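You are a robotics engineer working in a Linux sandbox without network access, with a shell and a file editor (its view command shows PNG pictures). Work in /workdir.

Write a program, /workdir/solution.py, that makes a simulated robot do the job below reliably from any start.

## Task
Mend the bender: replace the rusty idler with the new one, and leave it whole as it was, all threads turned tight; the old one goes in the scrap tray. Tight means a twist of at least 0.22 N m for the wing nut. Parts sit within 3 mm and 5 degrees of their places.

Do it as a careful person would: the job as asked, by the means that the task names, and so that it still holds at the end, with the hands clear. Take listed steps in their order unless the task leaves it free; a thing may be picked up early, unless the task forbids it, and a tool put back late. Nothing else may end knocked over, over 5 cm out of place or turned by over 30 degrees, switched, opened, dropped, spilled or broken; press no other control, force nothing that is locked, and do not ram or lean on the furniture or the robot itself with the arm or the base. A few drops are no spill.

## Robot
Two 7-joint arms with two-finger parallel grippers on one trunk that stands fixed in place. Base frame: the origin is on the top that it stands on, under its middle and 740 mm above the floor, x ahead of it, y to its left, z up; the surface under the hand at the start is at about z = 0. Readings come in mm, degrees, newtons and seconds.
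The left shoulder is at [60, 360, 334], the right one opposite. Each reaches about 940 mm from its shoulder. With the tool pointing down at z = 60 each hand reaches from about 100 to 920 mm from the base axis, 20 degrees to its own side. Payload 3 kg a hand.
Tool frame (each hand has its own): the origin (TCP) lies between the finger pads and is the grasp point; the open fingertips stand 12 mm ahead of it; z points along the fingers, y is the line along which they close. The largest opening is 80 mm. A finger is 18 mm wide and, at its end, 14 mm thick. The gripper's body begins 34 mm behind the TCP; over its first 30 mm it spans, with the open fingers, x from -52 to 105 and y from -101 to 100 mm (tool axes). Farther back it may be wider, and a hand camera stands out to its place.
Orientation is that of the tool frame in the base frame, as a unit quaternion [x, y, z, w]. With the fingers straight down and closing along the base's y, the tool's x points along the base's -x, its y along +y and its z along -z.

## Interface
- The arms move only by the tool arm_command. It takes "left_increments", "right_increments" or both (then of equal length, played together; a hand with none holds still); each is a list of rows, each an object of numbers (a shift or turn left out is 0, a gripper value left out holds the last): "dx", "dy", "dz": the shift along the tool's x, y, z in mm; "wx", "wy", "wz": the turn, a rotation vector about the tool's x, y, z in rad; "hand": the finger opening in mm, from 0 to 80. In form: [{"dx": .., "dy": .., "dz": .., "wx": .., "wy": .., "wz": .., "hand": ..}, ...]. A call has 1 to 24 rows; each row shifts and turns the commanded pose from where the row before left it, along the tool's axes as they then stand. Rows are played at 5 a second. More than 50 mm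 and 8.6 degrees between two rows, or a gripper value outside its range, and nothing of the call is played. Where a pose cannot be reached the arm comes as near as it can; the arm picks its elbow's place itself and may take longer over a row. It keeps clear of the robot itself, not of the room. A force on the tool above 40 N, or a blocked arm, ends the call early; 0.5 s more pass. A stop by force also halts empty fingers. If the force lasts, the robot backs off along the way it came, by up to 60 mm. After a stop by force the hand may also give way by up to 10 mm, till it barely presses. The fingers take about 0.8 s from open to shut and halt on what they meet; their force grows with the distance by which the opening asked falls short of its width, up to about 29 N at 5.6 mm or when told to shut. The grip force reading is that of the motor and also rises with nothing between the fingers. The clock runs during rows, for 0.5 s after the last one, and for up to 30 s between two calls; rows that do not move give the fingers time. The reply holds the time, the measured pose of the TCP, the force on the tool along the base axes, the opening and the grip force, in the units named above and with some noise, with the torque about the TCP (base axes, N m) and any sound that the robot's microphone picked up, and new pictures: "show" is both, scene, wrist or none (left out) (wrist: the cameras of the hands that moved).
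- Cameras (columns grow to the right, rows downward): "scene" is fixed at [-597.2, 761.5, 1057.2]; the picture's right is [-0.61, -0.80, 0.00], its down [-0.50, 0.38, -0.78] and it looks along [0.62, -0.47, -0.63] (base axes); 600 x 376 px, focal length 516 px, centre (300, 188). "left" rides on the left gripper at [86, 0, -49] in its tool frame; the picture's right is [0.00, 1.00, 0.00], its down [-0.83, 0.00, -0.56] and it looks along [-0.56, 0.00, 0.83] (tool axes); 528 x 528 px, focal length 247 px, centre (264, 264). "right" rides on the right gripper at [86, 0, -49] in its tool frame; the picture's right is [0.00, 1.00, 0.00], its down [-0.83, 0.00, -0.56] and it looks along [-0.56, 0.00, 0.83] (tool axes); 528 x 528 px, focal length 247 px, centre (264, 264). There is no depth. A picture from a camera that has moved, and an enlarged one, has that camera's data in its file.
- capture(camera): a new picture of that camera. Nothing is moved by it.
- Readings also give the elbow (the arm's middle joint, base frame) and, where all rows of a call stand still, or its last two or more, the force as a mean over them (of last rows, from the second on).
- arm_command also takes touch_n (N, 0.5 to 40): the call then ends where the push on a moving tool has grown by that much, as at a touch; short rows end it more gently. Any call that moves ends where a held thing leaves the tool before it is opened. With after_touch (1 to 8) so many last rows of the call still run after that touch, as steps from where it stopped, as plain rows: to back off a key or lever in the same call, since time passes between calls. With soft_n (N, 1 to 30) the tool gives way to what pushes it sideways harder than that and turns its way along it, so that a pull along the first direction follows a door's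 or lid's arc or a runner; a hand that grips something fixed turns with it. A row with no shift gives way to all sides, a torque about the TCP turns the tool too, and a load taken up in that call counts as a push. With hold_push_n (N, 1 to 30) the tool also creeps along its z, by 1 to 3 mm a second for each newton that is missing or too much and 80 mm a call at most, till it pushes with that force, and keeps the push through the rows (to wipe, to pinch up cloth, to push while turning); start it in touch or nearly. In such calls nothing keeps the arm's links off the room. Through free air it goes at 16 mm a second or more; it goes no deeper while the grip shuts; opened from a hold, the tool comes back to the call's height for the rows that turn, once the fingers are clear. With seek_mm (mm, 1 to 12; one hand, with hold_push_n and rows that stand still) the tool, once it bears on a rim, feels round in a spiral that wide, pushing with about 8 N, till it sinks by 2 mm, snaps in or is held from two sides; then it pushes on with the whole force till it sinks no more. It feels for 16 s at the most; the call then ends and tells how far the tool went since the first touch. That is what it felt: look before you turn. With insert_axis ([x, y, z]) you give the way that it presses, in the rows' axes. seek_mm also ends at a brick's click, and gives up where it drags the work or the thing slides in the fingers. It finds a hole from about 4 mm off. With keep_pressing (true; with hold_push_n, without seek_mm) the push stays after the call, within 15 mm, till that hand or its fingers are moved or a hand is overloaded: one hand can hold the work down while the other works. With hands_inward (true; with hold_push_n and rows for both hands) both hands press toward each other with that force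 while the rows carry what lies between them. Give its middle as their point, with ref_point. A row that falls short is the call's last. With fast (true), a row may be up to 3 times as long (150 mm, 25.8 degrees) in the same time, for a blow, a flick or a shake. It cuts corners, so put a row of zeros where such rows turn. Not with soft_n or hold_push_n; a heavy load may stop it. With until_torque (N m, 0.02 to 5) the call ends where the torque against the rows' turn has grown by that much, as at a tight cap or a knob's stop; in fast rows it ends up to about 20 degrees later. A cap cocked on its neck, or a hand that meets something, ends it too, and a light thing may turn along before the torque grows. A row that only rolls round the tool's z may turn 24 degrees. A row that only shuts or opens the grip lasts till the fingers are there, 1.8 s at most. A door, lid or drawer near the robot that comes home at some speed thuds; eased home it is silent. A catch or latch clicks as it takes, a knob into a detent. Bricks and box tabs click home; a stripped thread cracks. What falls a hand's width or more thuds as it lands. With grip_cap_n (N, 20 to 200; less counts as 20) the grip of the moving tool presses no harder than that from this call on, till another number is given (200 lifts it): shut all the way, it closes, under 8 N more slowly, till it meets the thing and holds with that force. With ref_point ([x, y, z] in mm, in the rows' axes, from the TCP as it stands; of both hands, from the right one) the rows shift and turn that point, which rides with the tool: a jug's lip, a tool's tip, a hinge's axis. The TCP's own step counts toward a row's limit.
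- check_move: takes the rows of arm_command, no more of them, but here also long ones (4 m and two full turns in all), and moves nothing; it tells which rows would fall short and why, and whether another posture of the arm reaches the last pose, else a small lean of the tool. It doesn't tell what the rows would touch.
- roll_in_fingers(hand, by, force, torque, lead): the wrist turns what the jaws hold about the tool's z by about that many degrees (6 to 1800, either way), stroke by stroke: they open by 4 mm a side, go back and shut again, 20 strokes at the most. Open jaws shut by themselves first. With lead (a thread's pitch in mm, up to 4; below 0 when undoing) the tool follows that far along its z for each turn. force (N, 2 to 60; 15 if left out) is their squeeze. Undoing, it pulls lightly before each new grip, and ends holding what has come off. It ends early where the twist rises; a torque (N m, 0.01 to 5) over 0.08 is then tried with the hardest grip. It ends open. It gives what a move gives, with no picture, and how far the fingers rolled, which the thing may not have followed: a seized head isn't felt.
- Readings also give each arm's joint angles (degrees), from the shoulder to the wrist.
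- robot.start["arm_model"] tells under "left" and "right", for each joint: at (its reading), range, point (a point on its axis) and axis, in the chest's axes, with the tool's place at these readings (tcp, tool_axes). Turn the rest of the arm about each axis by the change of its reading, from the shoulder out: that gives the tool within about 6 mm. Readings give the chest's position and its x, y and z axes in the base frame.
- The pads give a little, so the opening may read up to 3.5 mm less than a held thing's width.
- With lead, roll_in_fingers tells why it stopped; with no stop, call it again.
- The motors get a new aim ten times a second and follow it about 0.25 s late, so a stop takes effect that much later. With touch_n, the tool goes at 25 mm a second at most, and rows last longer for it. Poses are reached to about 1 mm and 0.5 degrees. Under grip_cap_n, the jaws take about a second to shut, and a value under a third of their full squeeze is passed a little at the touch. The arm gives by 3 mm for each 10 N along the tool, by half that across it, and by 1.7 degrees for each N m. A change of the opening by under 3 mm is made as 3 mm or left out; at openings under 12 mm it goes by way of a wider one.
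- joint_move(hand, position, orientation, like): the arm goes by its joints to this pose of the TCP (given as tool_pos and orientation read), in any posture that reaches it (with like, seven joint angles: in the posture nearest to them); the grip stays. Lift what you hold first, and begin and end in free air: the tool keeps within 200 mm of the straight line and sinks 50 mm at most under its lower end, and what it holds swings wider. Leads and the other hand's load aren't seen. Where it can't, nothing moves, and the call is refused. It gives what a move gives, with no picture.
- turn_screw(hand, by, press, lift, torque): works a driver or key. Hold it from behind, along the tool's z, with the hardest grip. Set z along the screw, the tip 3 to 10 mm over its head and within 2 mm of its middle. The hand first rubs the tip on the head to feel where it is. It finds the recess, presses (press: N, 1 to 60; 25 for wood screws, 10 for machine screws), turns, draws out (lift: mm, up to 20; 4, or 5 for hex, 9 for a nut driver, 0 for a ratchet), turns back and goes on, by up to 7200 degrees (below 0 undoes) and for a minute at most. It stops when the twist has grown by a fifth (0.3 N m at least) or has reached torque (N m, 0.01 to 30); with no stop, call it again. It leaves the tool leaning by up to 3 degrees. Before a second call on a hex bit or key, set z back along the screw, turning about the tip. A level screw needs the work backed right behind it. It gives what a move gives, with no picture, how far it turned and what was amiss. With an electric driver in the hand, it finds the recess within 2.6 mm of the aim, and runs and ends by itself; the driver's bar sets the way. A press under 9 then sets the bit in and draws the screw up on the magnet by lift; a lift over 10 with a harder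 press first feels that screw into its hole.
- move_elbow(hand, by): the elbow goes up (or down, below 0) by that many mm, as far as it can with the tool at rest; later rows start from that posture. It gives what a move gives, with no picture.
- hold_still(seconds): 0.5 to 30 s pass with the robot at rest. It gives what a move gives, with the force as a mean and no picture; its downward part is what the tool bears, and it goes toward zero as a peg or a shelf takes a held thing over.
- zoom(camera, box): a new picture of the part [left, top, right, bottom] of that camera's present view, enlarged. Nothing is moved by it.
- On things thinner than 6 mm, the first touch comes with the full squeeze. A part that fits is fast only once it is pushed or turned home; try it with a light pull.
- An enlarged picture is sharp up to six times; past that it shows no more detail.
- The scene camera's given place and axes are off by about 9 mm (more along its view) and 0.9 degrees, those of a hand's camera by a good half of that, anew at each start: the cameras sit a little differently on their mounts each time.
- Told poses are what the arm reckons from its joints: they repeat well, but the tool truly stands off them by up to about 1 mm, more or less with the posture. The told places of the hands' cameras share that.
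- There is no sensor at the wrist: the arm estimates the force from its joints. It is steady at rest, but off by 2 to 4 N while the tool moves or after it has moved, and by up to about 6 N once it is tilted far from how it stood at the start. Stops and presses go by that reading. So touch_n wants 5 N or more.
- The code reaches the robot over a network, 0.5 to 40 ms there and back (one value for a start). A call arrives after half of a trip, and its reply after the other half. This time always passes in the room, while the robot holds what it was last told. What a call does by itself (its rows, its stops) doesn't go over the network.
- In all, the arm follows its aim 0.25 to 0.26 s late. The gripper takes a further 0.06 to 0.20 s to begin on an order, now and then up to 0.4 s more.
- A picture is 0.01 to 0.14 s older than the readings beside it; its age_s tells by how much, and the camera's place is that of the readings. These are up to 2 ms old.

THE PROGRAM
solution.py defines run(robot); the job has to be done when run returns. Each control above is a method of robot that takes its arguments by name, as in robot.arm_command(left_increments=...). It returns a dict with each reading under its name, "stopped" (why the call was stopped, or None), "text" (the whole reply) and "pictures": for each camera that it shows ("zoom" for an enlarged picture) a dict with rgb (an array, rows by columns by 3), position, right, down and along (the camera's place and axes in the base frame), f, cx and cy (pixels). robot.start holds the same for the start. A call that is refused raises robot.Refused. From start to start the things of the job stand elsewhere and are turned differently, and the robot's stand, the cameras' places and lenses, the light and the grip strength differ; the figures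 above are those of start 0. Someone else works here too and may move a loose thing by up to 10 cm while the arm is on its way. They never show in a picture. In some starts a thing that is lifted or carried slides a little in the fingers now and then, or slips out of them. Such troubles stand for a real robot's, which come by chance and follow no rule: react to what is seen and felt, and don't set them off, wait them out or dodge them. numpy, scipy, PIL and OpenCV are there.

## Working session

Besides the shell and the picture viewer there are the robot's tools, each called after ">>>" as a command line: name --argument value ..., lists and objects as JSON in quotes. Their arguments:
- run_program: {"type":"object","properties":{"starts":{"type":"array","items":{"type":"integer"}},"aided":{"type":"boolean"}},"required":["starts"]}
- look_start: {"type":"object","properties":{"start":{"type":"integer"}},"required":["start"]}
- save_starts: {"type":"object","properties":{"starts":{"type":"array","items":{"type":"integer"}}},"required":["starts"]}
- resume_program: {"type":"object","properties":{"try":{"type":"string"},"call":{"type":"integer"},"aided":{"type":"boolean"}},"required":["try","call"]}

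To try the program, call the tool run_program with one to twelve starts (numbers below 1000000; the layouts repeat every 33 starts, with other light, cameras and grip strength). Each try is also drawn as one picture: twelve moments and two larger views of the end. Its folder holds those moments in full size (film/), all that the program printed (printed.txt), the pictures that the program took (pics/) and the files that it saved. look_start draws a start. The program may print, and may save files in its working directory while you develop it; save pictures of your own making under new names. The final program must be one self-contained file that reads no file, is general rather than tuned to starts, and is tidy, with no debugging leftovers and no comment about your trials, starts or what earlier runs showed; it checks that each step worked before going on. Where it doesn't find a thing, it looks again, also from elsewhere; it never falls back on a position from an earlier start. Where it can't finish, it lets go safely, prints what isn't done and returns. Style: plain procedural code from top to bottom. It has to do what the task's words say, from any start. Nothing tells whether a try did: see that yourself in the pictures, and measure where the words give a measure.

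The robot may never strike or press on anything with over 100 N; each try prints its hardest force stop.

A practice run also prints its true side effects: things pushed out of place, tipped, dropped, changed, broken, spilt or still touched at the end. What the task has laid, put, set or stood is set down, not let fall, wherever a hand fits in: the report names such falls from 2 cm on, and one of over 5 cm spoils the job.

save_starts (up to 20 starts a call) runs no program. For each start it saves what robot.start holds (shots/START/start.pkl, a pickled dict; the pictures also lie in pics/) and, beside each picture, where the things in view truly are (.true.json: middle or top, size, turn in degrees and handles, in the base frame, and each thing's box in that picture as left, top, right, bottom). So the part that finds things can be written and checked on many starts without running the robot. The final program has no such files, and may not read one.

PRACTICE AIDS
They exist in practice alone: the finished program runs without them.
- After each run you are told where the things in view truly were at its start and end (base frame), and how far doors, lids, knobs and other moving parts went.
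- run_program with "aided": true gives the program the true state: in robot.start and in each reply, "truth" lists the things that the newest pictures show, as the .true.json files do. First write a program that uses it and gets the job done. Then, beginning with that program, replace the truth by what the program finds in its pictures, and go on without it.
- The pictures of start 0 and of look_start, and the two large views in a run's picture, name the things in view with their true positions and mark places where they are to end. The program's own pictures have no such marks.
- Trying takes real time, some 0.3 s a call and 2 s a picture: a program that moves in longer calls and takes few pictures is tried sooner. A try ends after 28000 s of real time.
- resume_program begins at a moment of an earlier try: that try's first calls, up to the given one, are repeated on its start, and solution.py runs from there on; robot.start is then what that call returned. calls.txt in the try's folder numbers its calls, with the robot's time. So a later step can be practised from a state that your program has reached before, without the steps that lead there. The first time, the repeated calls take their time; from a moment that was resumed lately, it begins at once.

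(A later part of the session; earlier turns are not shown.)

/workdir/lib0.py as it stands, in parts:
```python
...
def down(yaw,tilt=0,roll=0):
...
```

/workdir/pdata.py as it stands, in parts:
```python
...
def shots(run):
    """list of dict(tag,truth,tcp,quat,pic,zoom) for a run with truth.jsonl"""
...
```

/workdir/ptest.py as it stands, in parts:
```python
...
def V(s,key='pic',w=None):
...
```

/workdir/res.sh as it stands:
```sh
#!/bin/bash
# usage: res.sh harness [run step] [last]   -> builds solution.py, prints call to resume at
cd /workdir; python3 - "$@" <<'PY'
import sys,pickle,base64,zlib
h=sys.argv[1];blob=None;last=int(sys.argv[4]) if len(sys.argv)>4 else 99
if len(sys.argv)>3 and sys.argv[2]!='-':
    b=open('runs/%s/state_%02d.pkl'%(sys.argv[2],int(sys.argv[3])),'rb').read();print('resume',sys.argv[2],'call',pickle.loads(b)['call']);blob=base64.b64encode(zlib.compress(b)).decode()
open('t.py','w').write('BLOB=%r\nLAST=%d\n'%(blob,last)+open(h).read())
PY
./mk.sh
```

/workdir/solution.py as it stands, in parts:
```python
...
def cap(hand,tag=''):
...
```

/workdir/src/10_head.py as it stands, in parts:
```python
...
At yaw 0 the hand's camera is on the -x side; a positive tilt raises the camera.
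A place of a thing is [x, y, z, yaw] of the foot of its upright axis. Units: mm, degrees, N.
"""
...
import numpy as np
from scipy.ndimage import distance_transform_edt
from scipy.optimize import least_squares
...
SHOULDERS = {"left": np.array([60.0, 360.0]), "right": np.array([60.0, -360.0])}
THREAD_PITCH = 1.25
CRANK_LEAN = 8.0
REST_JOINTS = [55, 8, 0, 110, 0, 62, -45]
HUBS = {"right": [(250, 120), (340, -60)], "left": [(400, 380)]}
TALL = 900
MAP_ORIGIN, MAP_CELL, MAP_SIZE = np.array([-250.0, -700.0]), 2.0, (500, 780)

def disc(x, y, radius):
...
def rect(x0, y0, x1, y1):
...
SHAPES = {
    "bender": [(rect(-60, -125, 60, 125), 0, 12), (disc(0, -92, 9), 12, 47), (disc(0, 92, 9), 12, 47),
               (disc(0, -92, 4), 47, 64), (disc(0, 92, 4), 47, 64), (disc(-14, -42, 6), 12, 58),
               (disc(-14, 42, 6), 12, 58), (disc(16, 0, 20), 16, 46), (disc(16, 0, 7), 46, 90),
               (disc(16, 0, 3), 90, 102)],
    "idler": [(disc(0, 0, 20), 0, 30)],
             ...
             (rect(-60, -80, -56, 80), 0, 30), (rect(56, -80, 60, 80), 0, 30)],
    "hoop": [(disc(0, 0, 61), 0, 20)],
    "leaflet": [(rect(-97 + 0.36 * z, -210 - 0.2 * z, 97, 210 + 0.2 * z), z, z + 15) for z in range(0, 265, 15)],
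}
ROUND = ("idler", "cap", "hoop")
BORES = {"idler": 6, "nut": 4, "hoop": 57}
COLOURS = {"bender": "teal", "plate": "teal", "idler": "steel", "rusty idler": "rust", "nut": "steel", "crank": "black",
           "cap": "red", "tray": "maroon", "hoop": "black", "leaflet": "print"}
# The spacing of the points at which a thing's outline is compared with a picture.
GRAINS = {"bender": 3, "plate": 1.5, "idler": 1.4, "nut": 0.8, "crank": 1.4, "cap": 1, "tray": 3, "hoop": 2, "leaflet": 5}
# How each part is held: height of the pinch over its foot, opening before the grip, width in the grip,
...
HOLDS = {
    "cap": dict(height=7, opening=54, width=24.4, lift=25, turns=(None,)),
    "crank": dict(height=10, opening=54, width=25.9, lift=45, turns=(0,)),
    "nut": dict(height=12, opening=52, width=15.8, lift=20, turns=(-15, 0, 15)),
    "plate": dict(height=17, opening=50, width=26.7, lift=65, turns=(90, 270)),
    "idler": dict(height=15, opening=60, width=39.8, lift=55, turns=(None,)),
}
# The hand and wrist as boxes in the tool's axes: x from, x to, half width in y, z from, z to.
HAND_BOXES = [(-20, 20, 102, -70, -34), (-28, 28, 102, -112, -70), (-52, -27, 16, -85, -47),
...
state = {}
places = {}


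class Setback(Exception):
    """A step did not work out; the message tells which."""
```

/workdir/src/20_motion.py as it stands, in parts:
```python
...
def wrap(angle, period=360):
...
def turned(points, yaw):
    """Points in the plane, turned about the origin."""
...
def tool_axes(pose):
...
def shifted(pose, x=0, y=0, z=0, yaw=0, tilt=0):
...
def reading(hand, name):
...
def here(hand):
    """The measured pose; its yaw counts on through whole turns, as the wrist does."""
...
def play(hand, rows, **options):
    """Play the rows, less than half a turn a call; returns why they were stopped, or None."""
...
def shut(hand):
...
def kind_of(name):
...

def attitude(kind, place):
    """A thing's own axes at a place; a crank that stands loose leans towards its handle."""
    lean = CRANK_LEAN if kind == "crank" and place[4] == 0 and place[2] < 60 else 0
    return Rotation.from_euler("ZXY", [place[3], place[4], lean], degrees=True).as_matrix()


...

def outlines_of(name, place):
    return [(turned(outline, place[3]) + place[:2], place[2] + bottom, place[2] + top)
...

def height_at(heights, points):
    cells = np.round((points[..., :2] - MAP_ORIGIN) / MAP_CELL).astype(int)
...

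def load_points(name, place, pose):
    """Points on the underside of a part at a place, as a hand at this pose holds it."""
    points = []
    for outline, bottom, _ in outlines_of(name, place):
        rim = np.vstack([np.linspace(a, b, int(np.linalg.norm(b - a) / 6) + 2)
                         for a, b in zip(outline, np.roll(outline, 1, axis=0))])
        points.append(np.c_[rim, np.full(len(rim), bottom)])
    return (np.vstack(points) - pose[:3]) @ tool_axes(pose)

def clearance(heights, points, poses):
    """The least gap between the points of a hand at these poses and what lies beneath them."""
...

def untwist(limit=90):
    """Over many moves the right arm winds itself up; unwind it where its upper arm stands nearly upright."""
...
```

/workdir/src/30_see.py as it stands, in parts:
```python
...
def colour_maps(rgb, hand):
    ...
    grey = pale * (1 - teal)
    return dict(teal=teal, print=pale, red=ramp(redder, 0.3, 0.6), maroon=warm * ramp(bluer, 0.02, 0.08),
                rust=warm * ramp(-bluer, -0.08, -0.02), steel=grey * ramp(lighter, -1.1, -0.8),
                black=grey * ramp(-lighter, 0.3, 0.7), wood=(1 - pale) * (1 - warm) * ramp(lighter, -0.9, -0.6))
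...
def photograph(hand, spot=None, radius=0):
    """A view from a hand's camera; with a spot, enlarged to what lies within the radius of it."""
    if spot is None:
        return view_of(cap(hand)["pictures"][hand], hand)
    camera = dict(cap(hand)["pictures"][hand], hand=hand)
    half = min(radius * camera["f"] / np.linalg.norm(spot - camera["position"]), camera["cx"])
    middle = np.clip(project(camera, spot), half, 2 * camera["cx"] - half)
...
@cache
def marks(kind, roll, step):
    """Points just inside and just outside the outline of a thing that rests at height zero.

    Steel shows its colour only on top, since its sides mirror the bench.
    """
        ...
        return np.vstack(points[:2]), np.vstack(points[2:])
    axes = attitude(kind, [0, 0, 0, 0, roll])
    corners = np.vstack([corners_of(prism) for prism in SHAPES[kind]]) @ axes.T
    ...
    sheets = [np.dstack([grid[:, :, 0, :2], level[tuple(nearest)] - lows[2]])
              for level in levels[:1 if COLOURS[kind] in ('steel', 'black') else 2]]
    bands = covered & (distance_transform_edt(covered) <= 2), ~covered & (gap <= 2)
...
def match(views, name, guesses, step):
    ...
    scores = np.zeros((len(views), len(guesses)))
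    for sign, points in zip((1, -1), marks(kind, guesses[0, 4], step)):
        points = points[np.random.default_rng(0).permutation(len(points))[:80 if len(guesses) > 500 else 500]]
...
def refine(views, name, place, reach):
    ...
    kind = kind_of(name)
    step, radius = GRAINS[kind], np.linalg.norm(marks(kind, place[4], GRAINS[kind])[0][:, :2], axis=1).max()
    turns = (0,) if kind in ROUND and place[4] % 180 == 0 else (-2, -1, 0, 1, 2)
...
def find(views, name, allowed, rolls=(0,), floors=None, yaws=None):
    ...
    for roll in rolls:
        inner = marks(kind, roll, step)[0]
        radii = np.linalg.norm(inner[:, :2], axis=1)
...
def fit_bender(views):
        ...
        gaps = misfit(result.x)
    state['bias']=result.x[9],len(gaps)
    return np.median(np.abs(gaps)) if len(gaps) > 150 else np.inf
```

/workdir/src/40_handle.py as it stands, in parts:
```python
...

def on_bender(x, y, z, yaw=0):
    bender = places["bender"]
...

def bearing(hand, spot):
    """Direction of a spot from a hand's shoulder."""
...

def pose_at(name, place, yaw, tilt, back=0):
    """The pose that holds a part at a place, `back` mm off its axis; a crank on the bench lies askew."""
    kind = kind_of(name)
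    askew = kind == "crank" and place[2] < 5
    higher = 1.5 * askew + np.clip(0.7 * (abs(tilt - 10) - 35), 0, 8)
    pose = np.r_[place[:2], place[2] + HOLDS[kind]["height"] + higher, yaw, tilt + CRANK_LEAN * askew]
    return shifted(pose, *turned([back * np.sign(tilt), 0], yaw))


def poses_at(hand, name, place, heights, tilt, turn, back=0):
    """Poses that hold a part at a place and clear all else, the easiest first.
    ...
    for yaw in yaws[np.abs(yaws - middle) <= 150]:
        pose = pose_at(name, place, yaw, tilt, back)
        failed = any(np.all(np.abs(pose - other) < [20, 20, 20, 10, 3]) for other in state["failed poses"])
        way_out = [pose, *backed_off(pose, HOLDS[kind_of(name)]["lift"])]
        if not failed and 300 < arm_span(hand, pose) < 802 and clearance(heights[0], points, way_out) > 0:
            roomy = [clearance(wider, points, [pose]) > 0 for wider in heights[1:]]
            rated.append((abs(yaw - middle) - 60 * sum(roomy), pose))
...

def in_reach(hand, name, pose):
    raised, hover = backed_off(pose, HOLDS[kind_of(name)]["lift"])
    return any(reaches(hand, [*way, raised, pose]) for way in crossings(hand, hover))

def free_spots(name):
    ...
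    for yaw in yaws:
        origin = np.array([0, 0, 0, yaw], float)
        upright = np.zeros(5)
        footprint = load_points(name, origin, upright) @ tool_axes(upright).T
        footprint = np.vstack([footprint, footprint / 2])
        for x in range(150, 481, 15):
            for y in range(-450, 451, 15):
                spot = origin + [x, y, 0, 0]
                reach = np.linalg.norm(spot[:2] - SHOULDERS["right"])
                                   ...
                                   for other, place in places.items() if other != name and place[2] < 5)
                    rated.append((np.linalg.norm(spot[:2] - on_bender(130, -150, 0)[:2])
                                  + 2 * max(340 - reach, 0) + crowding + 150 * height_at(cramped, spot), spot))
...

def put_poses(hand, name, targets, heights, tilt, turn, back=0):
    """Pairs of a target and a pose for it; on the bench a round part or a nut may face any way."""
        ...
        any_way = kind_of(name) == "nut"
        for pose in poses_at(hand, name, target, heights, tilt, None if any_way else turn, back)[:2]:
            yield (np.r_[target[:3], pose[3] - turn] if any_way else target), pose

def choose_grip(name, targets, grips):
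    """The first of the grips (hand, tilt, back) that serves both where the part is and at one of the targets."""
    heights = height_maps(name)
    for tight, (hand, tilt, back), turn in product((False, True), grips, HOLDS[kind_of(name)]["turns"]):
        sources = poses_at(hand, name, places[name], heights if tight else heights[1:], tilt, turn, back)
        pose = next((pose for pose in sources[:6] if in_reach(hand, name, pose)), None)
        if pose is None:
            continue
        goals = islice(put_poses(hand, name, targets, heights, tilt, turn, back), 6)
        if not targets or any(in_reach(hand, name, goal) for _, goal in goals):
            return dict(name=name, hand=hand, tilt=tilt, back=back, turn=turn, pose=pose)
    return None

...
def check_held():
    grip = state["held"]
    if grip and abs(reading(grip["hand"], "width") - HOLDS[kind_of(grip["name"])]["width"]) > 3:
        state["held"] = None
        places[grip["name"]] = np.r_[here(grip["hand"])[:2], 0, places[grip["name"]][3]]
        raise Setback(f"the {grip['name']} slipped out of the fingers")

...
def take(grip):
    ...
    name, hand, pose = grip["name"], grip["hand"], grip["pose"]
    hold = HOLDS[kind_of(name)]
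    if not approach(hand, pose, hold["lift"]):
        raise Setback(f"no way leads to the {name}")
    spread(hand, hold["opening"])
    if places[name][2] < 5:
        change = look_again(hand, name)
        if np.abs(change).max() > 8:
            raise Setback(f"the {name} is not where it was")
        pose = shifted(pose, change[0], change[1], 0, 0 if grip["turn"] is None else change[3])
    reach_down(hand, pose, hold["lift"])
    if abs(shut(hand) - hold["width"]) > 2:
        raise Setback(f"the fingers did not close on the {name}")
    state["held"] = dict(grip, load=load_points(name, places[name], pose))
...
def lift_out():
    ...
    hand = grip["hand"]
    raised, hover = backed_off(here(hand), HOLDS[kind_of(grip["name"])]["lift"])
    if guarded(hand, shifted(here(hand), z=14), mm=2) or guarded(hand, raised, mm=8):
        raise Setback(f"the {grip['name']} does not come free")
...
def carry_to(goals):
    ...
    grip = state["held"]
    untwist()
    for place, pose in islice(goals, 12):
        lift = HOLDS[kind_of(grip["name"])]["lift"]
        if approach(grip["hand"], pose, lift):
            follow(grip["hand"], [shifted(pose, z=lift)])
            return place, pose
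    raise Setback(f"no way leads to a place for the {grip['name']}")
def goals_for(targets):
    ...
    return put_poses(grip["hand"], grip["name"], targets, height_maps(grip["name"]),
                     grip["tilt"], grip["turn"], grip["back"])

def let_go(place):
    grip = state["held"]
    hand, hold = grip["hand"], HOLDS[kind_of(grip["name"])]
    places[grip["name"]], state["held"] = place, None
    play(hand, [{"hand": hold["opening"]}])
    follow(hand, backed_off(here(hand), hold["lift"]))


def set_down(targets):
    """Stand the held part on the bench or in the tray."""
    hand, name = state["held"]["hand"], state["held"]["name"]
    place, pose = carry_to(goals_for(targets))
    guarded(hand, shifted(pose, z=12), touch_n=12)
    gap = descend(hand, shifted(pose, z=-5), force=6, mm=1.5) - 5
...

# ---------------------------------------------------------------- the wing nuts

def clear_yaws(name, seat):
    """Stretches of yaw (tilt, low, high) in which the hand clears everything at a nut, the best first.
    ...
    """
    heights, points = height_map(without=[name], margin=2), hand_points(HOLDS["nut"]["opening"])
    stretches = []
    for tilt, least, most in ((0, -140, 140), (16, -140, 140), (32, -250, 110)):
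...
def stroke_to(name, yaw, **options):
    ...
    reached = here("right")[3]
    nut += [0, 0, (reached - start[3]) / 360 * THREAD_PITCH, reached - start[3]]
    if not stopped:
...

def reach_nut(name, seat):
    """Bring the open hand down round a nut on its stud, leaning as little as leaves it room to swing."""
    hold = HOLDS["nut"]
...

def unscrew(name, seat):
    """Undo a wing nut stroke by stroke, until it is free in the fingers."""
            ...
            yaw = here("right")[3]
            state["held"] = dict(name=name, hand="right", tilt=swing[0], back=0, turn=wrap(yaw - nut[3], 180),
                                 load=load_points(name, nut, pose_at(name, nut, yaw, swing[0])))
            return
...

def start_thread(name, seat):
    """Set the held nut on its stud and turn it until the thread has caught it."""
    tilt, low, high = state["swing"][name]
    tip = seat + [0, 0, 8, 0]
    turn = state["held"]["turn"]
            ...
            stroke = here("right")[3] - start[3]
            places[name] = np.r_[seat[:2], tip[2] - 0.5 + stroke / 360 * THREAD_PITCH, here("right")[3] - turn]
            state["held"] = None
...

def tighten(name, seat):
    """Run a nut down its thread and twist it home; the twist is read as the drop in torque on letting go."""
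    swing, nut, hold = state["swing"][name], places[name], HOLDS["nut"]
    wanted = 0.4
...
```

```bash
cd /workdir && cp -r src /tmp/src_backup_a && python3 - <<'E'
def sub(path,*pairs):
    s=open(path).read()
    for a,b in pairs:
        assert s.count(a)==1,(path,a,s.count(a))
        s=s.replace(a,b)
    open(path,'w').write(s)

sub('src/10_head.py',
('A place of a thing is [x, y, z, yaw] of the foot of its upright axis. Units: mm, degrees, N.',
 'A place of a thing is [x, y, z, yaw, roll]: where the foot of its axis is, the height it rests at,\nits turn about the upright and its roll about its own x. Units: mm, degrees, N.'),
('    "hoop": [(disc(0, 0, 61), 0, 20)],\n',''),
('ROUND = ("idler", "cap", "hoop")\nBORES = {"idler": 6, "nut": 4, "hoop": 57}','ROUND = ("idler", "cap")\nBORES = {"idler": 6, "nut": 4}\n# The rolls at which a part can come to rest.\nROLLS = {"cap": (0, 99, 180), "idler": (0, 90), "nut": (0, 90, 121), "crank": (0, 90, -90), "plate": (0,)}'),
('"tray": "maroon", "hoop": "black", ','"tray": "warm", '),
(' "hoop": 2,',''),
('# The hand and wrist as boxes','''# How a part that has fallen over is held, with the fingers closing along its own x.
SIDE_HOLDS = {
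    "cap": dict(point=(0, 0, 10), opening=54, width=24.4, lift=25),
    "crank": dict(point=(78, 0, 48), opening=46, width=18.5, lift=25),
    "nut": dict(point=(0, 0, 14), opening=60, width=38.4, lift=25),
    "idler": dict(point=(0, 0, 15), opening=64, width=39.8, lift=25),
}
# The hand and wrist as boxes'''),
('HUBS = {','OVERVIEWS = [(330, -120, 400, 0, 25), (330, 230, 400, 0, 25)]\nSEARCH_SPOTS = [(300, -100), (200, 400), (50, 150), (300, 200), (400, -400), (50, -150)]\nHUBS = {'),
('places = {}\n','places = {}\nseats = {}\n'),
)

s=open('src/20_motion.py').read()
a=s.index('def outlines_of');b=s.index('def height_at')
s=s[:a]+'''def frame_of(name, place):
    """Origin and axes of a thing at a place."""
    axes = attitude(kind_of(name), place)
    lowest = min((corners_of(prism) @ axes[2]).min() for prism in SHAPES[kind_of(name)])
    return place[:3] - [0, 0, lowest], axes


@cache
def rim_points(kind):
    """Points all round the bottom and top of each of a thing's prisms, in its own axes."""
    rims = [(np.vstack([np.linspace(a, b, int(np.linalg.norm(b - a) / 6) + 1, endpoint=False)
                        for a, b in zip(outline, np.roll(outline, 1, axis=0))]), *ends) for outline, *ends in SHAPES[kind]]
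    return np.vstack([corners_of(rim) for rim in rims])


def height_map(without=(), margin=4):
    """How high the bench and all that stands on it reach, each thing widened by a margin."""
    prisms = [(disc(0, 0, 50), 70), (rect(-250, -24, 26, 24), TALL), (rect(state["bench end"], -700, 750, 860), TALL)]
    for x, y in SHOULDERS.values():
        prisms += [(rect(x - 155, y - 96, x + 10, y + 96), 20), (disc(x, y, 103 - margin / 2), 138),
                   (disc(x, y, 62 - margin), TALL)]
    for name in places.keys() - without:
        origin, axes = frame_of(name, places[name])
        solids = [origin + corners_of(prism) @ axes.T for prism in SHAPES[kind_of(name)]]
        prisms += [(corners[:, :2], corners[:, 2].max()) for corners in solids]
    heights = np.full(MAP_SIZE, 0 if "leaflet" in places else UNSEEN_HEIGHT, np.float32)
    for outline, top in sorted(prisms, key=lambda prism: prism[1]):
        cells = np.round((outline - MAP_ORIGIN)[:, ::-1] / MAP_CELL * 16).astype(np.int32, order="C")
        cv2.fillConvexPoly(heights, cv2.convexHull(cells), float(top), shift=4)
    size = 2 * int(margin / MAP_CELL) + 1
    return cv2.dilate(heights, cv2.getStructuringElement(cv2.MORPH_ELLIPSE, (size, size)))


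'''+s[b:]
a=s.index('def load_points');b=s.index('def clearance')
s=s[:a]+'''def load_points(name, place, pose):
    """Points on a part at a place, as a hand at this pose holds it."""
    origin, axes = frame_of(name, place)
    return (origin + rim_points(kind_of(name)) @ axes.T - pose[:3]) @ tool_axes(pose)


'''+s[b:]
s=s.replace('''def attitude(kind, place):
    """A thing's own axes at a place; a crank that stands loose leans towards its handle."""
    lean = CRANK_LEAN if kind == "crank" and place[4] == 0 and place[2] < 60 else 0
    return Rotation.from_euler("ZXY", [place[3], place[4], lean], degrees=True).as_matrix()
''','''def lean_of(kind, place):
    """A crank that stands loose leans towards its handle."""
    return CRANK_LEAN if kind == "crank" and place[4] == 0 and place[2] < 60 else 0


def attitude(kind, place):
    return Rotation.from_euler("ZXY", [place[3], place[4], lean_of(kind, place)], degrees=True).as_matrix()
''').replace('def untwist(limit=90):','def untwist(limit=80):')
open('src/20_motion.py','w').write(s)
sub('src/10_head.py',('TALL = 900\n','TALL, UNSEEN_HEIGHT = 900, 300\n'))

sub('src/30_see.py',
('''red=ramp(redder, 0.3, 0.6), maroon=warm * ramp(bluer, 0.02, 0.08),
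''','''red=ramp(redder, 0.3, 0.6), warm=warm,
'''),
('''    if spot is None:
        return view_of(cap(hand)["pictures"][hand], hand)
    camera = dict(cap(hand)["pictures"][hand], hand=hand)
''','''    camera = dict(state["robot"].capture(camera=hand)["pictures"][hand], hand=hand)
    if spot is None:
        return view_of(camera, hand)
'''),
("    state['bias']=result.x[9],len(gaps)\n",""),
("Steel shows its colour only on top, since its sides mirror the bench.","Steel and black paint show their colour only on top, since their sides mirror the bench."),
("('steel', 'black')",'("steel", "black")'),
('''def marks(kind, roll, step):
    """Points just inside and just outside the outline of a thing that rests at height zero.
''','''def marks(kind, roll, loose, step):
    """Points just inside and just outside the outline of a thing, from the place where it rests.
'''),
("axes = attitude(kind, [0, 0, 0, 0, roll])","axes = attitude(kind, [0, 0, 0 if loose else TALL, 0, roll])"),
("marks(kind, guesses[0, 4], step)","marks(kind, guesses[0, 4], guesses[0, 2] < 60, step)"),
("marks(kind, place[4], GRAINS[kind])[0]","marks(kind, place[4], True, GRAINS[kind])[0]"),
("marks(kind, roll, step)[0]","marks(kind, roll, True, step)[0]"),
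)
E
cat > src/35_find.py <<'E'
# ---------------------------------------------------------------- finding things

def on_bender(x, y, z, yaw=0):
    bender = places["bender"]
    return np.r_[bender[:2] + turned([x, y], bender[3]), z, bender[3] + yaw, 0]


def is_seated(name):
    return name in seats and np.abs(places[name][:2] - seats[name][:2]).max() < 0.01


def views_from(choices):
    """A view by the right hand for each list of poses, from the first of them that it gets to."""
    views = []
    for poses in choices:
        if any(travel("right", np.array(pose, float)) for pose in poses):
            if reading("right", "width") < 75:
                spread("right", 80)
            views.append(photograph("right"))
    return views


def views_of(spot, turns=(-120, -30, 60)):
    """Views from above a spot, from several sides."""
    yaws = easy_yaw("right", spot) + np.array(turns)
    return views_from([[np.r_[spot[:2] + turned([20, 0], yaw), z, yaw, 15] for z in (195, 260, 330, 400)] for yaw in yaws])


def locate(name, views, **options):
    """Find a big thing in the views at hand or, failing that, from above one spot after another."""
    points = map_points(0)
    on_bench = (points[..., 0] > -100) & (points[..., 0] < state["bench end"])
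    for spot in (None, *SEARCH_SPOTS):
        place, score = find(views if spot is None else views_of(np.array(spot)), name, on_bench, **options)
        log('locate', name, place, '%.2f' % score)
        if score > 0.2:
            places[name] = place
            return
    raise Setback(f"the {name} is not to be seen")


def map_bench(views):
    """Find the leaflet, the tray, the end of the bench and the stretch of it that is bare."""
    wood = np.nan_to_num(sample(views[0]["maps"]["wood"], project(views[0], map_points(0)))) > 0.5
    patches = label(distance_transform_edt(wood) * MAP_CELL > 28)[0]
    if not patches.any():
        raise Setback("no bare bench is to be seen")
    state["bare bench"] = patches == np.bincount(patches[patches > 0]).argmax()
    state["bench end"] = map_points(0)[wood.sum(axis=1) * MAP_CELL > 100, 0, 0].max()
    locate("leaflet", views, yaws=(-70, 70))
    locate("tray", views, yaws=(-90, 90))


def overview():
    views = views_from([[pose] for pose in OVERVIEWS])
    if not views:
        raise Setback("the right hand gets no view of the bench")
    return views


def read_bender(views):
    """Tell from close views which way the bender faces, which idler is rusty and how the crank and nuts stand."""
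    if match(views, "cap", np.array([on_bender(16, 0, 92), on_bender(-16, 0, 92)]), GRAINS["cap"]).argmax():
        places["bender"][3] += 180
    slivers = np.array([[on_bender(x, 42 * side + y, 46)[:3] for x in (-30, -32) for y in range(-6, 7)] for side in (-1, 1)])
    rust = sum(np.nansum(sample(view["maps"]["rust"], project(view, slivers)), axis=1) for view in views) / slivers.shape[1]
    log('rust', rust)
    if np.ptp(rust) < 0.25:
        raise Setback("it does not show which idler is rusty")
    side = 1 if rust[1] > rust[0] else -1
    nuts = sorted((on_bender(0, y, 53) for y in (-92, 92)), key=lambda seat: seat[1])
    seats.update({"cap": on_bender(16, 0, 92), "crank": on_bender(16, 0, 67), "plate": on_bender(16, 0, 47),
                  "near nut": nuts[0], "far nut": nuts[1],
                  "rusty idler": on_bender(-14, 42 * side, 16), "good idler": on_bender(-14, -42 * side, 16)})
    for name, period in (("crank", 360), ("near nut", 180), ("far nut", 180)):
        guesses = np.array([shifted(seats[name], yaw=yaw) for yaw in wrap(np.arange(period))])
        seats[name] = guesses[match(views, name, guesses, GRAINS[kind_of(name)]).argmax()]
    places.update({name: seat.copy() for name, seat in seats.items()})
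    seats["new idler"] = seats["rusty idler"]


def survey():
    """Find all that is on the bench, and how the right camera sits on its mount."""
    places.clear()
    for hand in SHOULDERS:
        follow(hand, [shifted(here(hand), z=400 - here(hand)[2])])
    stand_aside(np.array([150, 200]))
    views = overview()
    map_bench(views)
    locate("bender", views, yaws=(-90, 90))
    close = views_of(places["bender"])
    scatter = fit_bender(views + close)
    log('fit', places["bender"], state["mount"]["right"], scatter, len(close))
    if len(close) < 2 or scatter > 0.8:
        raise Setback("the bender does not show clearly")
    read_bender(close)
    map_bench(views)
    search("new idler", views + close)
    stand_aside(seats["far nut"])


def spot_part(name, views):
    """The best place for a part in these views, on any flat top or on its seat, and its score."""
    kind = kind_of(name)
    floors = height_map(without=[name], margin=0)
    points = map_points(0)[..., :2]
    for shoulder in SHOULDERS.values():
        floors[(floors == 138) & (np.linalg.norm(points - shoulder, axis=2) > 85)] = 0
    flat = np.isin(floors, (0, 4, 12, 53)) & (points[..., 0] > -120)
    for other in places.keys() - {name}:
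        if kind_of(other) == kind:
            flat &= np.linalg.norm(points - places[other][:2], axis=2) > 15
    found = find(views, name, flat, ROLLS[kind], floors)
    if name in state["astray"]:
        seat = shifted(seats[name], z={"nut": 8, "cap": 5}.get(kind, 0))
        place, score = refine(views, name, seat, 3)
        log('   on seat', place - seat, '%.2f' % score)
        if score > found[1] - 0.05 and np.abs(place[:2] - seat[:2]).max() < 2.5:
            return np.r_[seat[:3], place[3:]], score
    return found


def search(name, views=()):
    """Find a loose part: in the views at hand, then round where it last was, then all over the bench."""
    for spot in (None, *([places[name]] if name in places else []), *SEARCH_SPOTS):
        views = views if spot is None else views_of(np.array(spot))
        place, score = spot_part(name, views) if views else (None, 0)
        log('search', name, spot, place, '%.2f' % score)
        if score > 0.3:
            places[name] = place
            state["parked"].discard(name)
            state["astray"].discard(name)
            return
    raise Setback(f"the {name} is not to be seen")


def look_again(hand, name):
    """Check from above that a loose part lies where it is thought to; returns the correction of its place.

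    Where the hand put it down counts for more than the picture, and the left camera's seat is not known.
    """
    kind, place = kind_of(name), places[name]
    origin, axes = frame_of(name, place)
    points = origin + rim_points(kind) @ axes.T
    view = photograph(hand, (points.min(axis=0) + points.max(axis=0)) / 2, 0.7 * np.ptp(points, axis=0).max() + 20)
    seen, score = refine([view], name, place, 6 if hand == "right" else 16)
    change = seen - place
    log('look', name, place, change, '%.2f' % score)
    if score < 0.3 or np.abs(change[:2]).max() > (8 if hand == "right" else 18):
        state["astray"].add(name)
        raise Setback(f"the {name} is not where it was")
    if hand == "left" or (name in state["parked"] and np.abs(change[:2]).max() < 2.6):
        change[:2] = 0
    if abs(change[3]) < 1.5:
        change[3] = 0
    places[name] = place + change
    return change


E
python3 - <<'E'
exec(open('/dev/stdin').read()) if False else None
def sub(path,*pairs):
    s=open(path).read()
    for a,b in pairs:
        assert s.count(a)==1,(path,a,s.count(a))
        s=s.replace(a,b)
    open(path,'w').write(s)
import os;os.chdir('/workdir')
sub('src/10_head.py',('import distance_transform_edt','import distance_transform_edt, label'))
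s=open('src/40_handle.py').read()
a=s.index('def on_bender');b=s.index('def bearing')
s=s[:a]+s[b:]
open('src/40_handle.py','w').write(s)
sub('src/40_handle.py',
('''def pose_at(name, place, yaw, tilt, back=0):
    """The pose that holds a part at a place, `back` mm off its axis; a crank on the bench lies askew."""
    kind = kind_of(name)
    askew = kind == "crank" and place[2] < 5
    higher = 1.5 * askew + np.clip(0.7 * (abs(tilt - 10) - 35), 0, 8)
    pose = np.r_[place[:2], place[2] + HOLDS[kind]["height"] + higher, yaw, tilt + CRANK_LEAN * askew]
    return shifted(pose, *turned([back * np.sign(tilt), 0], yaw))


def poses_at(hand, name, place, heights, tilt, turn, back=0):''',
'''def pose_at(name, place, yaw, tilt, offset=(0, 0)):
    """The pose that holds an upright part at a place, with the pinch offset towards the wrist and upward."""
    kind, lean = kind_of(name), lean_of(kind_of(name), place)
    higher = max(0.2 * lean + np.clip(0.7 * (abs(tilt - 10) - 35), 0, 8), offset[1])
    pose = np.r_[place[:2], place[2] + HOLDS[kind]["height"] + higher, yaw, tilt + lean]
    return shifted(pose, *turned([offset[0] * np.sign(tilt), 0], yaw))


def is_open(hand, pose, heights, points, lift):
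    """Whether the hand has room at a pose and on its way out, and the pose has not given trouble before."""
    failed = any(np.all(np.abs(pose - other) < [20, 20, 20, 10, 3]) for other in state["failed poses"])
    return not failed and 300 < arm_span(hand, pose) < 802 and clearance(heights, points, [pose, *backed_off(pose, lift)]) > 0


def poses_at(hand, name, place, heights, tilt, turn, offset=(0, 0)):'''),
('''        pose = pose_at(name, place, yaw, tilt, back)
        failed = any(np.all(np.abs(pose - other) < [20, 20, 20, 10, 3]) for other in state["failed poses"])
        way_out = [pose, *backed_off(pose, HOLDS[kind_of(name)]["lift"])]
        if not failed and 300 < arm_span(hand, pose) < 802 and clearance(heights[0], points, way_out) > 0:
''','''        pose = pose_at(name, place, yaw, tilt, offset)
        if is_open(hand, pose, heights[0], points, HOLDS[kind_of(name)]["lift"]):
'''),
('''def in_reach(hand, name, pose):
    raised, hover = backed_off(pose, HOLDS[kind_of(name)]["lift"])
''','''def in_reach(hand, pose, lift):
    raised, hover = backed_off(pose, lift)
'''),
('''        origin = np.array([0, 0, 0, yaw], float)
        upright = np.zeros(5)
        footprint = load_points(name, origin, upright) @ tool_axes(upright).T
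        footprint = np.vstack([footprint, footprint / 2])
''','''        origin = np.array([0, 0, 0, yaw, 0], float)
        footprint = placed(rim_points(kind_of(name)), origin)
        footprint = np.vstack([footprint, footprint / 2])
'''),
("spot = origin + [x, y, 0, 0]","spot = shifted(origin, x, y)"),
("on_bender(130, -150, 0)[:2])",'places["bender"][:2] - [130, -150])'),
("def put_poses(hand, name, targets, heights, tilt, turn, back=0):","def put_poses(hand, name, targets, heights, tilt, turn, offset):"),
("None if any_way else turn, back)[:2]:","None if any_way else turn, offset)[:2]:"),
("np.r_[target[:3], pose[3] - turn] if any_way","np.r_[target[:3], pose[3] - turn, 0] if any_way"),
('''    """The first of the grips (hand, tilt, back) that serves both where the part is and at one of the targets."""
    heights = height_maps(name)
    for tight, (hand, tilt, back), turn in product((False, True), grips, HOLDS[kind_of(name)]["turns"]):
        sources = poses_at(hand, name, places[name], heights if tight else heights[1:], tilt, turn, back)
        pose = next((pose for pose in sources[:6] if in_reach(hand, name, pose)), None)
        if pose is None:
            continue
        goals = islice(put_poses(hand, name, targets, heights, tilt, turn, back), 6)
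        if not targets or any(in_reach(hand, name, goal) for _, goal in goals):
            return dict(name=name, hand=hand, tilt=tilt, back=back, turn=turn, pose=pose)
''','''    """The first of the grips (hand, tilt, offset) that serves both where the part is and at one of the targets."""
    heights, hold = height_maps(name), HOLDS[kind_of(name)]
    for tight, (hand, tilt, offset), turn in product((False, True), grips, hold["turns"]):
        sources = poses_at(hand, name, places[name], heights if tight else heights[1:], tilt, turn, offset)
        pose = next((pose for pose in sources[:12] if in_reach(hand, pose, hold["lift"])), None)
        if pose is None:
            continue
        goals = islice(put_poses(hand, name, targets, heights, tilt, turn, offset), 6)
        if not targets or any(in_reach(hand, goal, hold["lift"]) for _, goal in goals):
            return dict(hold, name=name, hand=hand, tilt=tilt, offset=offset, turn=turn, pose=pose)
'''),
('''HOLDS[kind_of(grip["name"])]["width"]) > 3:
        state["held"] = None
        places[grip["name"]] = np.r_[here(grip["hand"])[:2], 0, places[grip["name"]][3]]
''','''grip["width"]) > 3:
        state["held"] = None
        state["astray"].add(grip["name"])
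        state["failed poses"].clear()
        places[grip["name"]] = np.r_[here(grip["hand"])[:2], 0, places[grip["name"]][3:]]
'''),
('''    hold = HOLDS[kind_of(name)]
    if not approach(hand, pose, hold["lift"]):
        raise Setback(f"no way leads to the {name}")
    spread(hand, hold["opening"])
    if places[name][2] < 5:
        change = look_again(hand, name)
        if np.abs(change).max() > 8:
            raise Setback(f"the {name} is not where it was")
        pose = shifted(pose, change[0], change[1], 0, 0 if grip["turn"] is None else change[3])
    reach_down(hand, pose, hold["lift"])
    if abs(shut(hand) - hold["width"]) > 2:
        raise Setback''','''    if not approach(hand, pose, grip["lift"]):
        raise Setback(f"no way leads to the {name}")
    spread(hand, grip["opening"])
    if not is_seated(name):
        offset = pose[:2] - places[name][:2]
        turn = look_again(hand, name)[3]
        pose = np.r_[places[name][:2] + turned(offset, turn), pose[2], pose[3] + turn, pose[4]]
    reach_down(hand, pose, grip["lift"])
    if abs(shut(hand) - grip["width"]) > 2:
        state["astray"].add(name)
        raise Setback'''),
('backed_off(here(hand), HOLDS[kind_of(grip["name"])]["lift"])\n    if guarded','backed_off(here(hand), grip["lift"])\n    if guarded'),
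('''    untwist()
    for place, pose in islice(goals, 12):
        lift = HOLDS[kind_of(grip["name"])]["lift"]
        if approach(grip["hand"], pose, lift):
            follow(grip["hand"], [shifted(pose, z=lift)])
''','''    untwist(limit=110)
    for place, pose in islice(goals, 12):
        if approach(grip["hand"], pose, grip["lift"]):
            follow(grip["hand"], [shifted(pose, z=grip["lift"])])
'''),
('grip["turn"], grip["back"])','grip["turn"], grip["offset"])'),
('''    hand, hold = grip["hand"], HOLDS[kind_of(grip["name"])]
    places[grip["name"]], state["held"] = place, None
    play(hand, [{"hand": hold["opening"]}])
    follow(hand, backed_off(here(hand), hold["lift"]))


def set_down(targets):
    """Stand the held part on the bench or in the tray."""
    hand, name = state["held"]["hand"], state["held"]["name"]
    place, pose = carry_to(goals_for(targets))
''','''    places[grip["name"]], state["held"] = place, None
    play(grip["hand"], [{"hand": grip["opening"]}])
    follow(grip["hand"], backed_off(here(grip["hand"]), grip["lift"]))


def set_down(goals):
    """Stand the held part on the bench or in the tray, at one of the (place, pose) pairs."""
    hand, name = state["held"]["hand"], state["held"]["name"]
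    place, pose = carry_to(goals)
'''),
("nut += [0, 0, (reached - start[3]) / 360 * THREAD_PITCH, reached - start[3]]","nut[2:4] += (reached - start[3]) * np.array([THREAD_PITCH / 360, 1])"),
('''dict(name=name, hand="right", tilt=swing[0], back=0, turn=wrap(yaw - nut[3], 180),
                                 load=''','''dict(HOLDS["nut"], name=name, hand="right", tilt=swing[0], offset=(0, 0),
                                 turn=wrap(yaw - nut[3], 180), load='''),
("tip = seat + [0, 0, 8, 0]","tip = shifted(seat, z=8)"),
('here("right")[3] - turn]','here("right")[3] - turn, 0]'),
('''# ---------------------------------------------------------------- the wing nuts
''','''def side_pose(name, place, sense, tilt):
    """The pose that holds a part by its side hold; tilting the hand rolls the part with it (sense 1) or against it."""
    origin, axes = frame_of(name, place)
    point = origin + axes @ SIDE_HOLDS[kind_of(name)]["point"]
    easy = easy_yaw("right", point)
    return np.r_[point, easy + wrap(place[3] - 90 * sense - easy), tilt]


def upend_goals(name, sense, tilt, roll, raised):
    """Places on the bare bench, with their poses, for a part that is held by its side hold."""
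    hold, heights = SIDE_HOLDS[kind_of(name)], height_map(without=[name], margin=14)
    for spot in free_spots(name):
        for turn in (0, -45, 45, -90, 90):
            yaw = spot[3] if kind_of(name) == "crank" else easy_yaw("right", spot) + 90 * sense + turn
            place = np.r_[spot[:3], yaw, roll]
            pose = shifted(side_pose(name, place, sense, tilt), z=raised)
            if is_open("right", shifted(pose, z=4), heights, hand_points(hold["opening"]), hold["lift"]):
                yield place, pose
                break


def stand_up(name):
    """Take a part that has fallen over, tilt it towards its foot as far as the hand can, and put it down."""
    hold, place, heights = SIDE_HOLDS[kind_of(name)], places[name], height_map(without=[name], margin=2)
    options = []
    for sense, tilt in product((1, -1), range(-35, 56, 5)):
        end = np.clip(tilt - sense * place[4], -30, 50)
        options.append((place[4] + sense * (end - tilt), sense, tilt, end))
    for roll, sense, tilt, end in sorted(options, key=lambda option: max(abs(option[0]), 12) + 0.1 * abs(option[2] - 10)):
        for raised in (0, 3):
            pose = shifted(side_pose(name, place, sense, tilt), z=raised)
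            if is_open("right", pose, heights, hand_points(hold["opening"]), hold["lift"]) and in_reach("right", pose, hold["lift"]):
                log('upend', name, place, pose, end, roll)
                take(dict(hold, name=name, hand="right", pose=pose))
                lift_out()
                state["astray"].add(name)
                return set_down(upend_goals(name, sense, end, roll, raised))
    raise Setback(f"no grip reaches the fallen {name}")


# ---------------------------------------------------------------- the wing nuts
'''),
)
E
cat > src/50_run.py <<'E'


# ---------------------------------------------------------------- the job

def grips_of(hand, tilts, offsets=((0, 0),)):
    return [(hand, tilt, offset) for offset in offsets for tilt in tilts]


def pick_up(name, targets, grips):
    """Take a part with one of the grips that also serves at one of the targets; False if there is none."""
    grip = choose_grip(name, targets, grips)
    if grip:
        log('grip', grip['hand'], grip['pose'], grip['offset'])
        take(grip)
        lift_out()
    return bool(grip)


def handy_spots(name, tilt=0):
    """Free spots from which the right hand can take a part again with room to spare."""
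    heights = height_maps(name)[1:]
    turn = None if kind_of(name) == "nut" else HOLDS[kind_of(name)]["turns"][0]
    spots = free_spots(name)
    return list(islice((spot for spot in spots if poses_at("right", name, spot, heights, tilt, turn)), 40)) or spots


def relay(name, tilt):
    """Move a part that stands awkwardly to a handy spot, by any grip of either hand."""
    spots = handy_spots(name, tilt)
    idler = kind_of(name) == "idler"
    tilts = sorted(range(-35, 61 if idler else 36, 5), key=abs)
    offsets = ((0, 0), (7, 0), (0, 9), (7, 9)) if idler else ((0, 0),)
    untwist(limit=25)
    if places[name][1] > 150 and not is_seated(name):
        stand_aside(places[name])
    if not pick_up(name, spots, grips_of("right", tilts, offsets)):
        if not (travel("right", np.array([330, -400, 330, 0, 0])) and pick_up(name, spots, grips_of("left", tilts, offsets))):
            raise Setback(f"no grip reaches the {name}")
    set_down(goals_for(spots))
    stand_aside(seats["far nut"])


def fetch(name, targets, tilts=PLAIN_TILTS):
    untwist()
    if not pick_up(name, targets, grips_of("right", tilts)):
        relay(name, tilts[0])
        if not pick_up(name, targets, grips_of("right", tilts)):
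            raise Setback(f"no grip reaches the {name}")


def park(name):
    places.pop(f"room for the {name}", None)
    if name not in state["parked"]:
        spots = handy_spots(name, state["swing"][name][0] if name in state["swing"] else 0)
        fetch(name, spots)
        set_down(goals_for(spots))


def park_nut(name):
    if is_seated(name):
        unscrew(name)
        lift_out()
        set_down(goals_for(handy_spots(name, state["swing"][name][0])))
    else:
        park(name)


def in_tray(name):
    tray = places["tray"]
    return np.all(np.abs(turned(places[name][:2] - tray[:2], -tray[3])) < [45, 65]) and places[name][2] < 10


def scrap(name):
    if in_tray(name):
        return
    tray = places["tray"]
    targets = [np.r_[tray[:2] + turned([x, y], tray[3]), 4, 0, 0] for x in (0, 15, 26) for y in (0, 20, 40, -20)]
    fetch(name, targets, (*PLAIN_TILTS, 32, -30))
    set_down(goals_for(targets))
    places["tray"], score = refine([photograph("right")], "tray", tray, 10)
    log('tray', places["tray"] - tray, '%.2f' % score)
    if score < 0.15 or not in_tray(name):
        raise Setback("the tray is not where it was")


def fit(name):
    fetch(name, [seats[name]])
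    slide_on(seats[name])
    if name == "cap":
        press_home()
    let_go(seats[name].copy())


def fit_nut(name):
    if is_seated(name):
        reach_nut(name)
    else:
        fetch(name, [], [state["swing"][name][0]])
        start_thread(name)
    tighten(name)


def free_hands():
    """After a setback: stand a held part on the bench, open the fingers and back away."""
    grip = state["held"]
    if grip:
        try:
            if here(grip["hand"])[2] < 150:
                lift_out()
            if "point" not in grip:
                set_down(goals_for(free_spots(grip["name"])))
        except Setback as setback:
            print(setback)
    if state["held"]:
        descend(grip["hand"], shifted(here(grip["hand"]), z=5 - here(grip["hand"])[2]))
        places[grip["name"]], state["held"] = np.r_[here(grip["hand"])[:2], 0, places[grip["name"]][3:]], None
        state["astray"].add(grip["name"])
    for hand in SHOULDERS:
        if here(hand)[2] < 150:
            spread(hand, float(np.clip(reading(hand, "width") + 12, 52, 72)))
            move(hand, *backed_off(here(hand), 30), touch_n=20)


def recover(name):
    """After a setback: look the bench over anew, find a part that has gone astray and stand it up."""
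    stand_aside(seats["far nut"])
    untwist()
    map_bench(overview())
    for _ in range(5):
        if name in state["astray"]:
            search(name)
        if places[name][4] == 0 or (name == "rusty idler" and in_tray(name)):
            return
        stand_up(name)
    raise Setback(f"the {name} does not stay upright")


def persist(step, *names):
    """Do a step of the job, picking up again after setbacks. True once it is done."""
    for attempt in range(7):
        try:
            if attempt and names:
                recover(*names)
            step(*names)
            state["failed poses"].clear()
            return True
        except Setback as setback:
            print(setback)
            log('SETBACK', setback)
            rep('right')
            free_hands()
    return False


STEPS = [
    ("take off the cap", park, "cap"), ("take off the crank", park, "crank"),
    ("undo the near wing nut", park_nut, "near nut"), ("undo the far wing nut", park_nut, "far nut"),
    ("take off the top plate", park, "plate"), ("put the rusty idler in the scrap tray", scrap, "rusty idler"),
    ("fit the new idler", fit, "new idler"), ("fit the top plate", fit, "plate"),
    ("tighten the far wing nut", fit_nut, "far nut"), ("tighten the near wing nut", fit_nut, "near nut"),
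    ("fit the crank", fit, "crank"), ("press on the cap", fit, "cap"),
]


def begin(robot):
    places.clear()
    seats.clear()
    state.update({"robot": robot, "reply": robot.start, "yaw": {hand: 0 for hand in SHOULDERS}, "held": None,
                  "wood": {}, "mount": {hand: np.zeros(6) for hand in SHOULDERS}, "bench end": 750,
                  "swing": {}, "parked": set(), "astray": set(), "failed poses": []})


def run(robot):
    begin(robot)
    to_do = list(STEPS)
    if persist(survey):
        places["room for the plate"] = free_spots("plate")[0]
        while to_do and persist(*to_do[0][1:]):
            del to_do[0]
    persist(overview)
    print("Not done: " + "; ".join(step[0] for step in to_do) if to_do else "The bender is mended.")
E
python3 - <<'E'
import os;os.chdir('/workdir')
s=open('src/40_handle.py').read()
s=s.replace('''def clear_yaws(name, seat):''','''def clear_yaws(name):''').replace('''    heights, points = height_map(without=[name], margin=2), hand_points(HOLDS["nut"]["opening"])
    stretches''','''    seat, heights, points = seats[name], height_map(without=[name], margin=2), hand_points(HOLDS["nut"]["opening"])
    stretches''').replace("def reach_nut(name, seat):","def reach_nut(name):").replace("clear_yaws(name, seat)","clear_yaws(name)")
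s=s.replace("def unscrew(name, seat):","def unscrew(name):").replace('''    reach_nut(name, seat)
    swing, nut = state["swing"][name], places[name]''','''    reach_nut(name)
    swing, nut, seat = state["swing"][name], places[name], seats[name]''')
s=s.replace("def start_thread(name, seat):","def start_thread(name):").replace("tip = shifted(seat, z=8)","tip = shifted(seats[name], z=8)").replace("np.r_[seat[:2], tip[2]","np.r_[tip[:2], tip[2]")
s=s.replace("def tighten(name, seat):","def tighten(name):").replace('swing, nut, hold = state["swing"][name], places[name], HOLDS["nut"]','swing, nut, seat, hold = state["swing"][name], places[name], seats[name], HOLDS["nut"]')
open('src/40_handle.py','w').write(s)
s=open('src/10_head.py').read().replace('CRANK_LEAN = 8.0\n','CRANK_LEAN = 8.0\nPLAIN_TILTS = (0, 10, -10, 20, -20)\n');open('src/10_head.py','w').write(s)
E
cat > src/dev.py <<'E'

# ---- dev
np.set_printoptions(precision=1,suppress=True,linewidth=200)
import json,time as _t
def log(*a):
    with open('log.txt','a') as f: print(*a,file=f)
def rep(hand,tag=''):
    r=state['reply']
    extra=[l[:110] for l in r['text'].split('\n') if not l.startswith(('time','left','right','chest','head pan','stopped','stops so far','truth'))]
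    log(tag,'%.0f'%r['time'],here(hand),'F',*r[hand+'_wrist_force'],'Tz',r[hand+'_torque'][2],'w',r[hand+'_width'],[round(v) for v in r[hand+'_joint angles']],'STOP '+str(r['stopped'])[8:80] if r['stopped'] else '',extra or '')
class Counted:
    def __init__(s,r,n=0): s.r=r;s.n=n;s.start=r.start;s.Refused=r.Refused
    def __getattr__(s,k):
        f=getattr(s.r,k)
        def g(**kw):
            s.n+=1;r=f(**kw)
            if k=='capture':
                h=kw['camera'];q=state['reply']
                with open('truth.jsonl','a') as o: o.write(json.dumps(dict(tag=state.get('tag',''),time=q['time'],truth=r.get('truth'),tcp=q[h+'_tool_pos'],quat=q[h+'_orientation'],width=q[h+'_width'],mount=list(state['mount'][h]),places={k:list(v) for k,v in places.items()}))+'\n')
            return r
        return g
def dump(i):
    import pickle
    d=dict(i=i,call=state['robot'].n,places=places,seats=seats,state={k:v for k,v in state.items() if k not in('robot',)})
    d['state']['reply']={k:v for k,v in state['reply'].items() if k not in('pictures','truth')}
    d['model']={k:state['robot'].start[k] for k in('arm_model','chest position')}
    pickle.dump(d,open('state_%02d.pkl'%i,'wb'))
def restore(robot,blob):
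    import pickle,base64,zlib
    d=pickle.loads(zlib.decompress(base64.b64decode(blob)))
    state.update(d['state']);places.update(d['places']);seats.update(d['seats']);state['robot']=Counted(robot,d['call'])
    robot.start.update(d['model'])
    return d['i']
def true_place(t):
    c=np.array(t['centre'],float);yaw=t['yaw'];z=t['foot_top_z'][0]
    if t['name']=='top plate': return np.r_[c[:2]+turned([14,0],yaw+90),z,yaw+90,0]
    if t['name']=='crank': return np.r_[c[:2]-turned([40.5 if z<5 else 39,0],yaw),z,yaw,0]
    if t['name'] in('scrap tray','leaflet'): return np.r_[c[:2],0,yaw+90,0]
    return np.r_[c[:2],z,yaw,0]
TN={'cap':'shaft cap','crank':'crank','plate':'top plate','near nut':'wing nut','far nut':'wing nut','new idler':'idler','rusty idler':'rusty idler'}
def run(robot):
    try: run0(robot)
    except Exception as e:
        import traceback;log(traceback.format_exc());print('CRASH',repr(e)[:100])
E
rm src/aided.py; cat > t_job.py <<'E'
def run0(robot):
    if BLOB: first=restore(robot,BLOB)
    else:
        first=0;begin(Counted(robot))
        if not persist(survey): return
        places["room for the plate"] = free_spots("plate")[0]
        log('== surveyed',state['reply']['time'],{k:v for k,v in places.items() if k in('crank','new idler','tray','leaflet')},state['bench end'])
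    for i,(text,step,name) in enumerate(STEPS):
        if i<first: continue
        dump(i);t0=_t.process_time();state['tag']=name
        if i>=LAST: return
        if not persist(step,name): print('Not done:',text);break
        log('== done',i,text,'cpu %.1f'%(_t.process_time()-t0),'t',state['reply']['time'])
    else: dump(12);print('all done')
    persist(overview)
E
cat > mk.sh <<'E'
#!/bin/bash
cd /workdir; cat src/[0-9]*.py src/dev.py t.py > solution.py; python3 -c "import ast;ast.parse(open('solution.py').read())"; python3 -m pyflakes solution.py 2>/dev/null | grep -v "redefinition" | head
E
./res.sh t_job.py - 0 1; python3 -m pyflakes --version
```

```text
python3.13: No module named pyflakes
```

```bash
cd /workdir && cat > chk.py <<'E'
import ast,builtins,sys,symtable
src=open(sys.argv[1] if len(sys.argv)>1 else 'solution.py').read()
top=symtable.symtable(src,'s','exec');defined={s.get_name() for s in top.get_symbols() if s.is_assigned() or s.is_imported() or s.is_namespace()}|set(dir(builtins))
used=set()
def walk(t):
    for s in t.get_symbols():
        if s.is_referenced() and (s.is_global() or t is top):
            used.add(s.get_name())
            if s.get_name() not in defined: print('undefined',s.get_name(),'in',t.get_name())
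        if t is not top and s.is_local() and not s.is_referenced() and not s.get_name().startswith(('_','.')) and not any(s.get_name() in [x.get_name() for x in c.get_symbols()] for c in t.get_children()): print('unused local',s.get_name(),'in',t.get_name())
    for c in t.get_children(): walk(c)
walk(top)
if len(sys.argv)>2: print('unused',defined-used-set(dir(builtins)))
E
sed -i 's/; python3 -m pyflakes.*/; python3 chk.py/' mk.sh; ./res.sh t_job.py - 0 1
cat > /tmp/t8.py <<'E'
exec(open('/workdir/ptest.py').read())
S=shots('035_start1');begin(type('R',(),{'start':{}}))
vs=[V(s) for s in S[:5]]
map_bench(vs[:2]);locate('bender',vs[:2],yaws=(-90,90));print(fit_bender(vs));read_bender(vs[2:]);map_bench(vs[:2]);t=time.time();search('new idler',vs);print(time.time()-t)
for k,v in places.items(): print(k,v)
print(state['bench end'],free_spots('plate')[0],len(handy_spots('cap')))
t=time.time();height_map();print(time.time()-t)
E
cd /tmp; rm -f log.txt; python3 /tmp/t8.py; cat log.txt
```

```text
unused local outline in corners_of
unused local origin in height_map
unused local axes in height_map
unused local spacing in hand_points
unused local half in view_of
unused local nearest in marks
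unused local band in genexpr
unused local score in match
unused local radius in refine
unused local turns in refine
unused local turns in find
unused local yaw in views_of
unused local name in height_maps
unused local heights in clear_yaws
unused local points in clear_yaws
unused local tilt in clear_yaws
unused local hand in grips_of
unused local tilts in grips_of
0.23594830948491796
8.255157709121704
leaflet [440.5 410.7   0.    3.6   0. ]
tray [ 160.8 -168.9    0.     0.4    0. ]
bender [118.6 150.9   0.    0.1   0. ]
cap [134.6 150.9  92.    0.1   0. ]
crank [134.6 150.9  67.   -0.9   0. ]
plate [134.6 150.9  47.    0.1   0. ]
near nut [118.8  58.9  53.   89.1   0. ]
far nut [118.5 242.9  53.   90.1   0. ]
rusty idler [104.7 108.9  16.    0.1   0. ]
good idler [104.6 192.9  16.    0.1   0. ]
new idler [175.  326.7   0.    0.    0. ]
580.0 [270.   0.   0. 180.   0.] 40
0.003627300262451172
locate leaflet [437.6 414.8   0.    3.4   0. ] 0.43
locate tray [ 160.3 -163.8    0.    -0.     0. ] 0.54
locate bender [118.9 152.6   0.    0.    0. ] 0.45
rust [1.4 0. ]
locate leaflet [440.5 410.7   0.    3.6   0. ] 0.47
locate tray [ 160.8 -168.9    0.     0.4    0. ] 0.47
search new idler None [175.  326.7   0.    0.    0. ] 0.70
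```

```bash
cd /workdir && sed -i '/unused local/d' chk.py && ./res.sh t_job.py - 0 1
```

```text
(no output)
```

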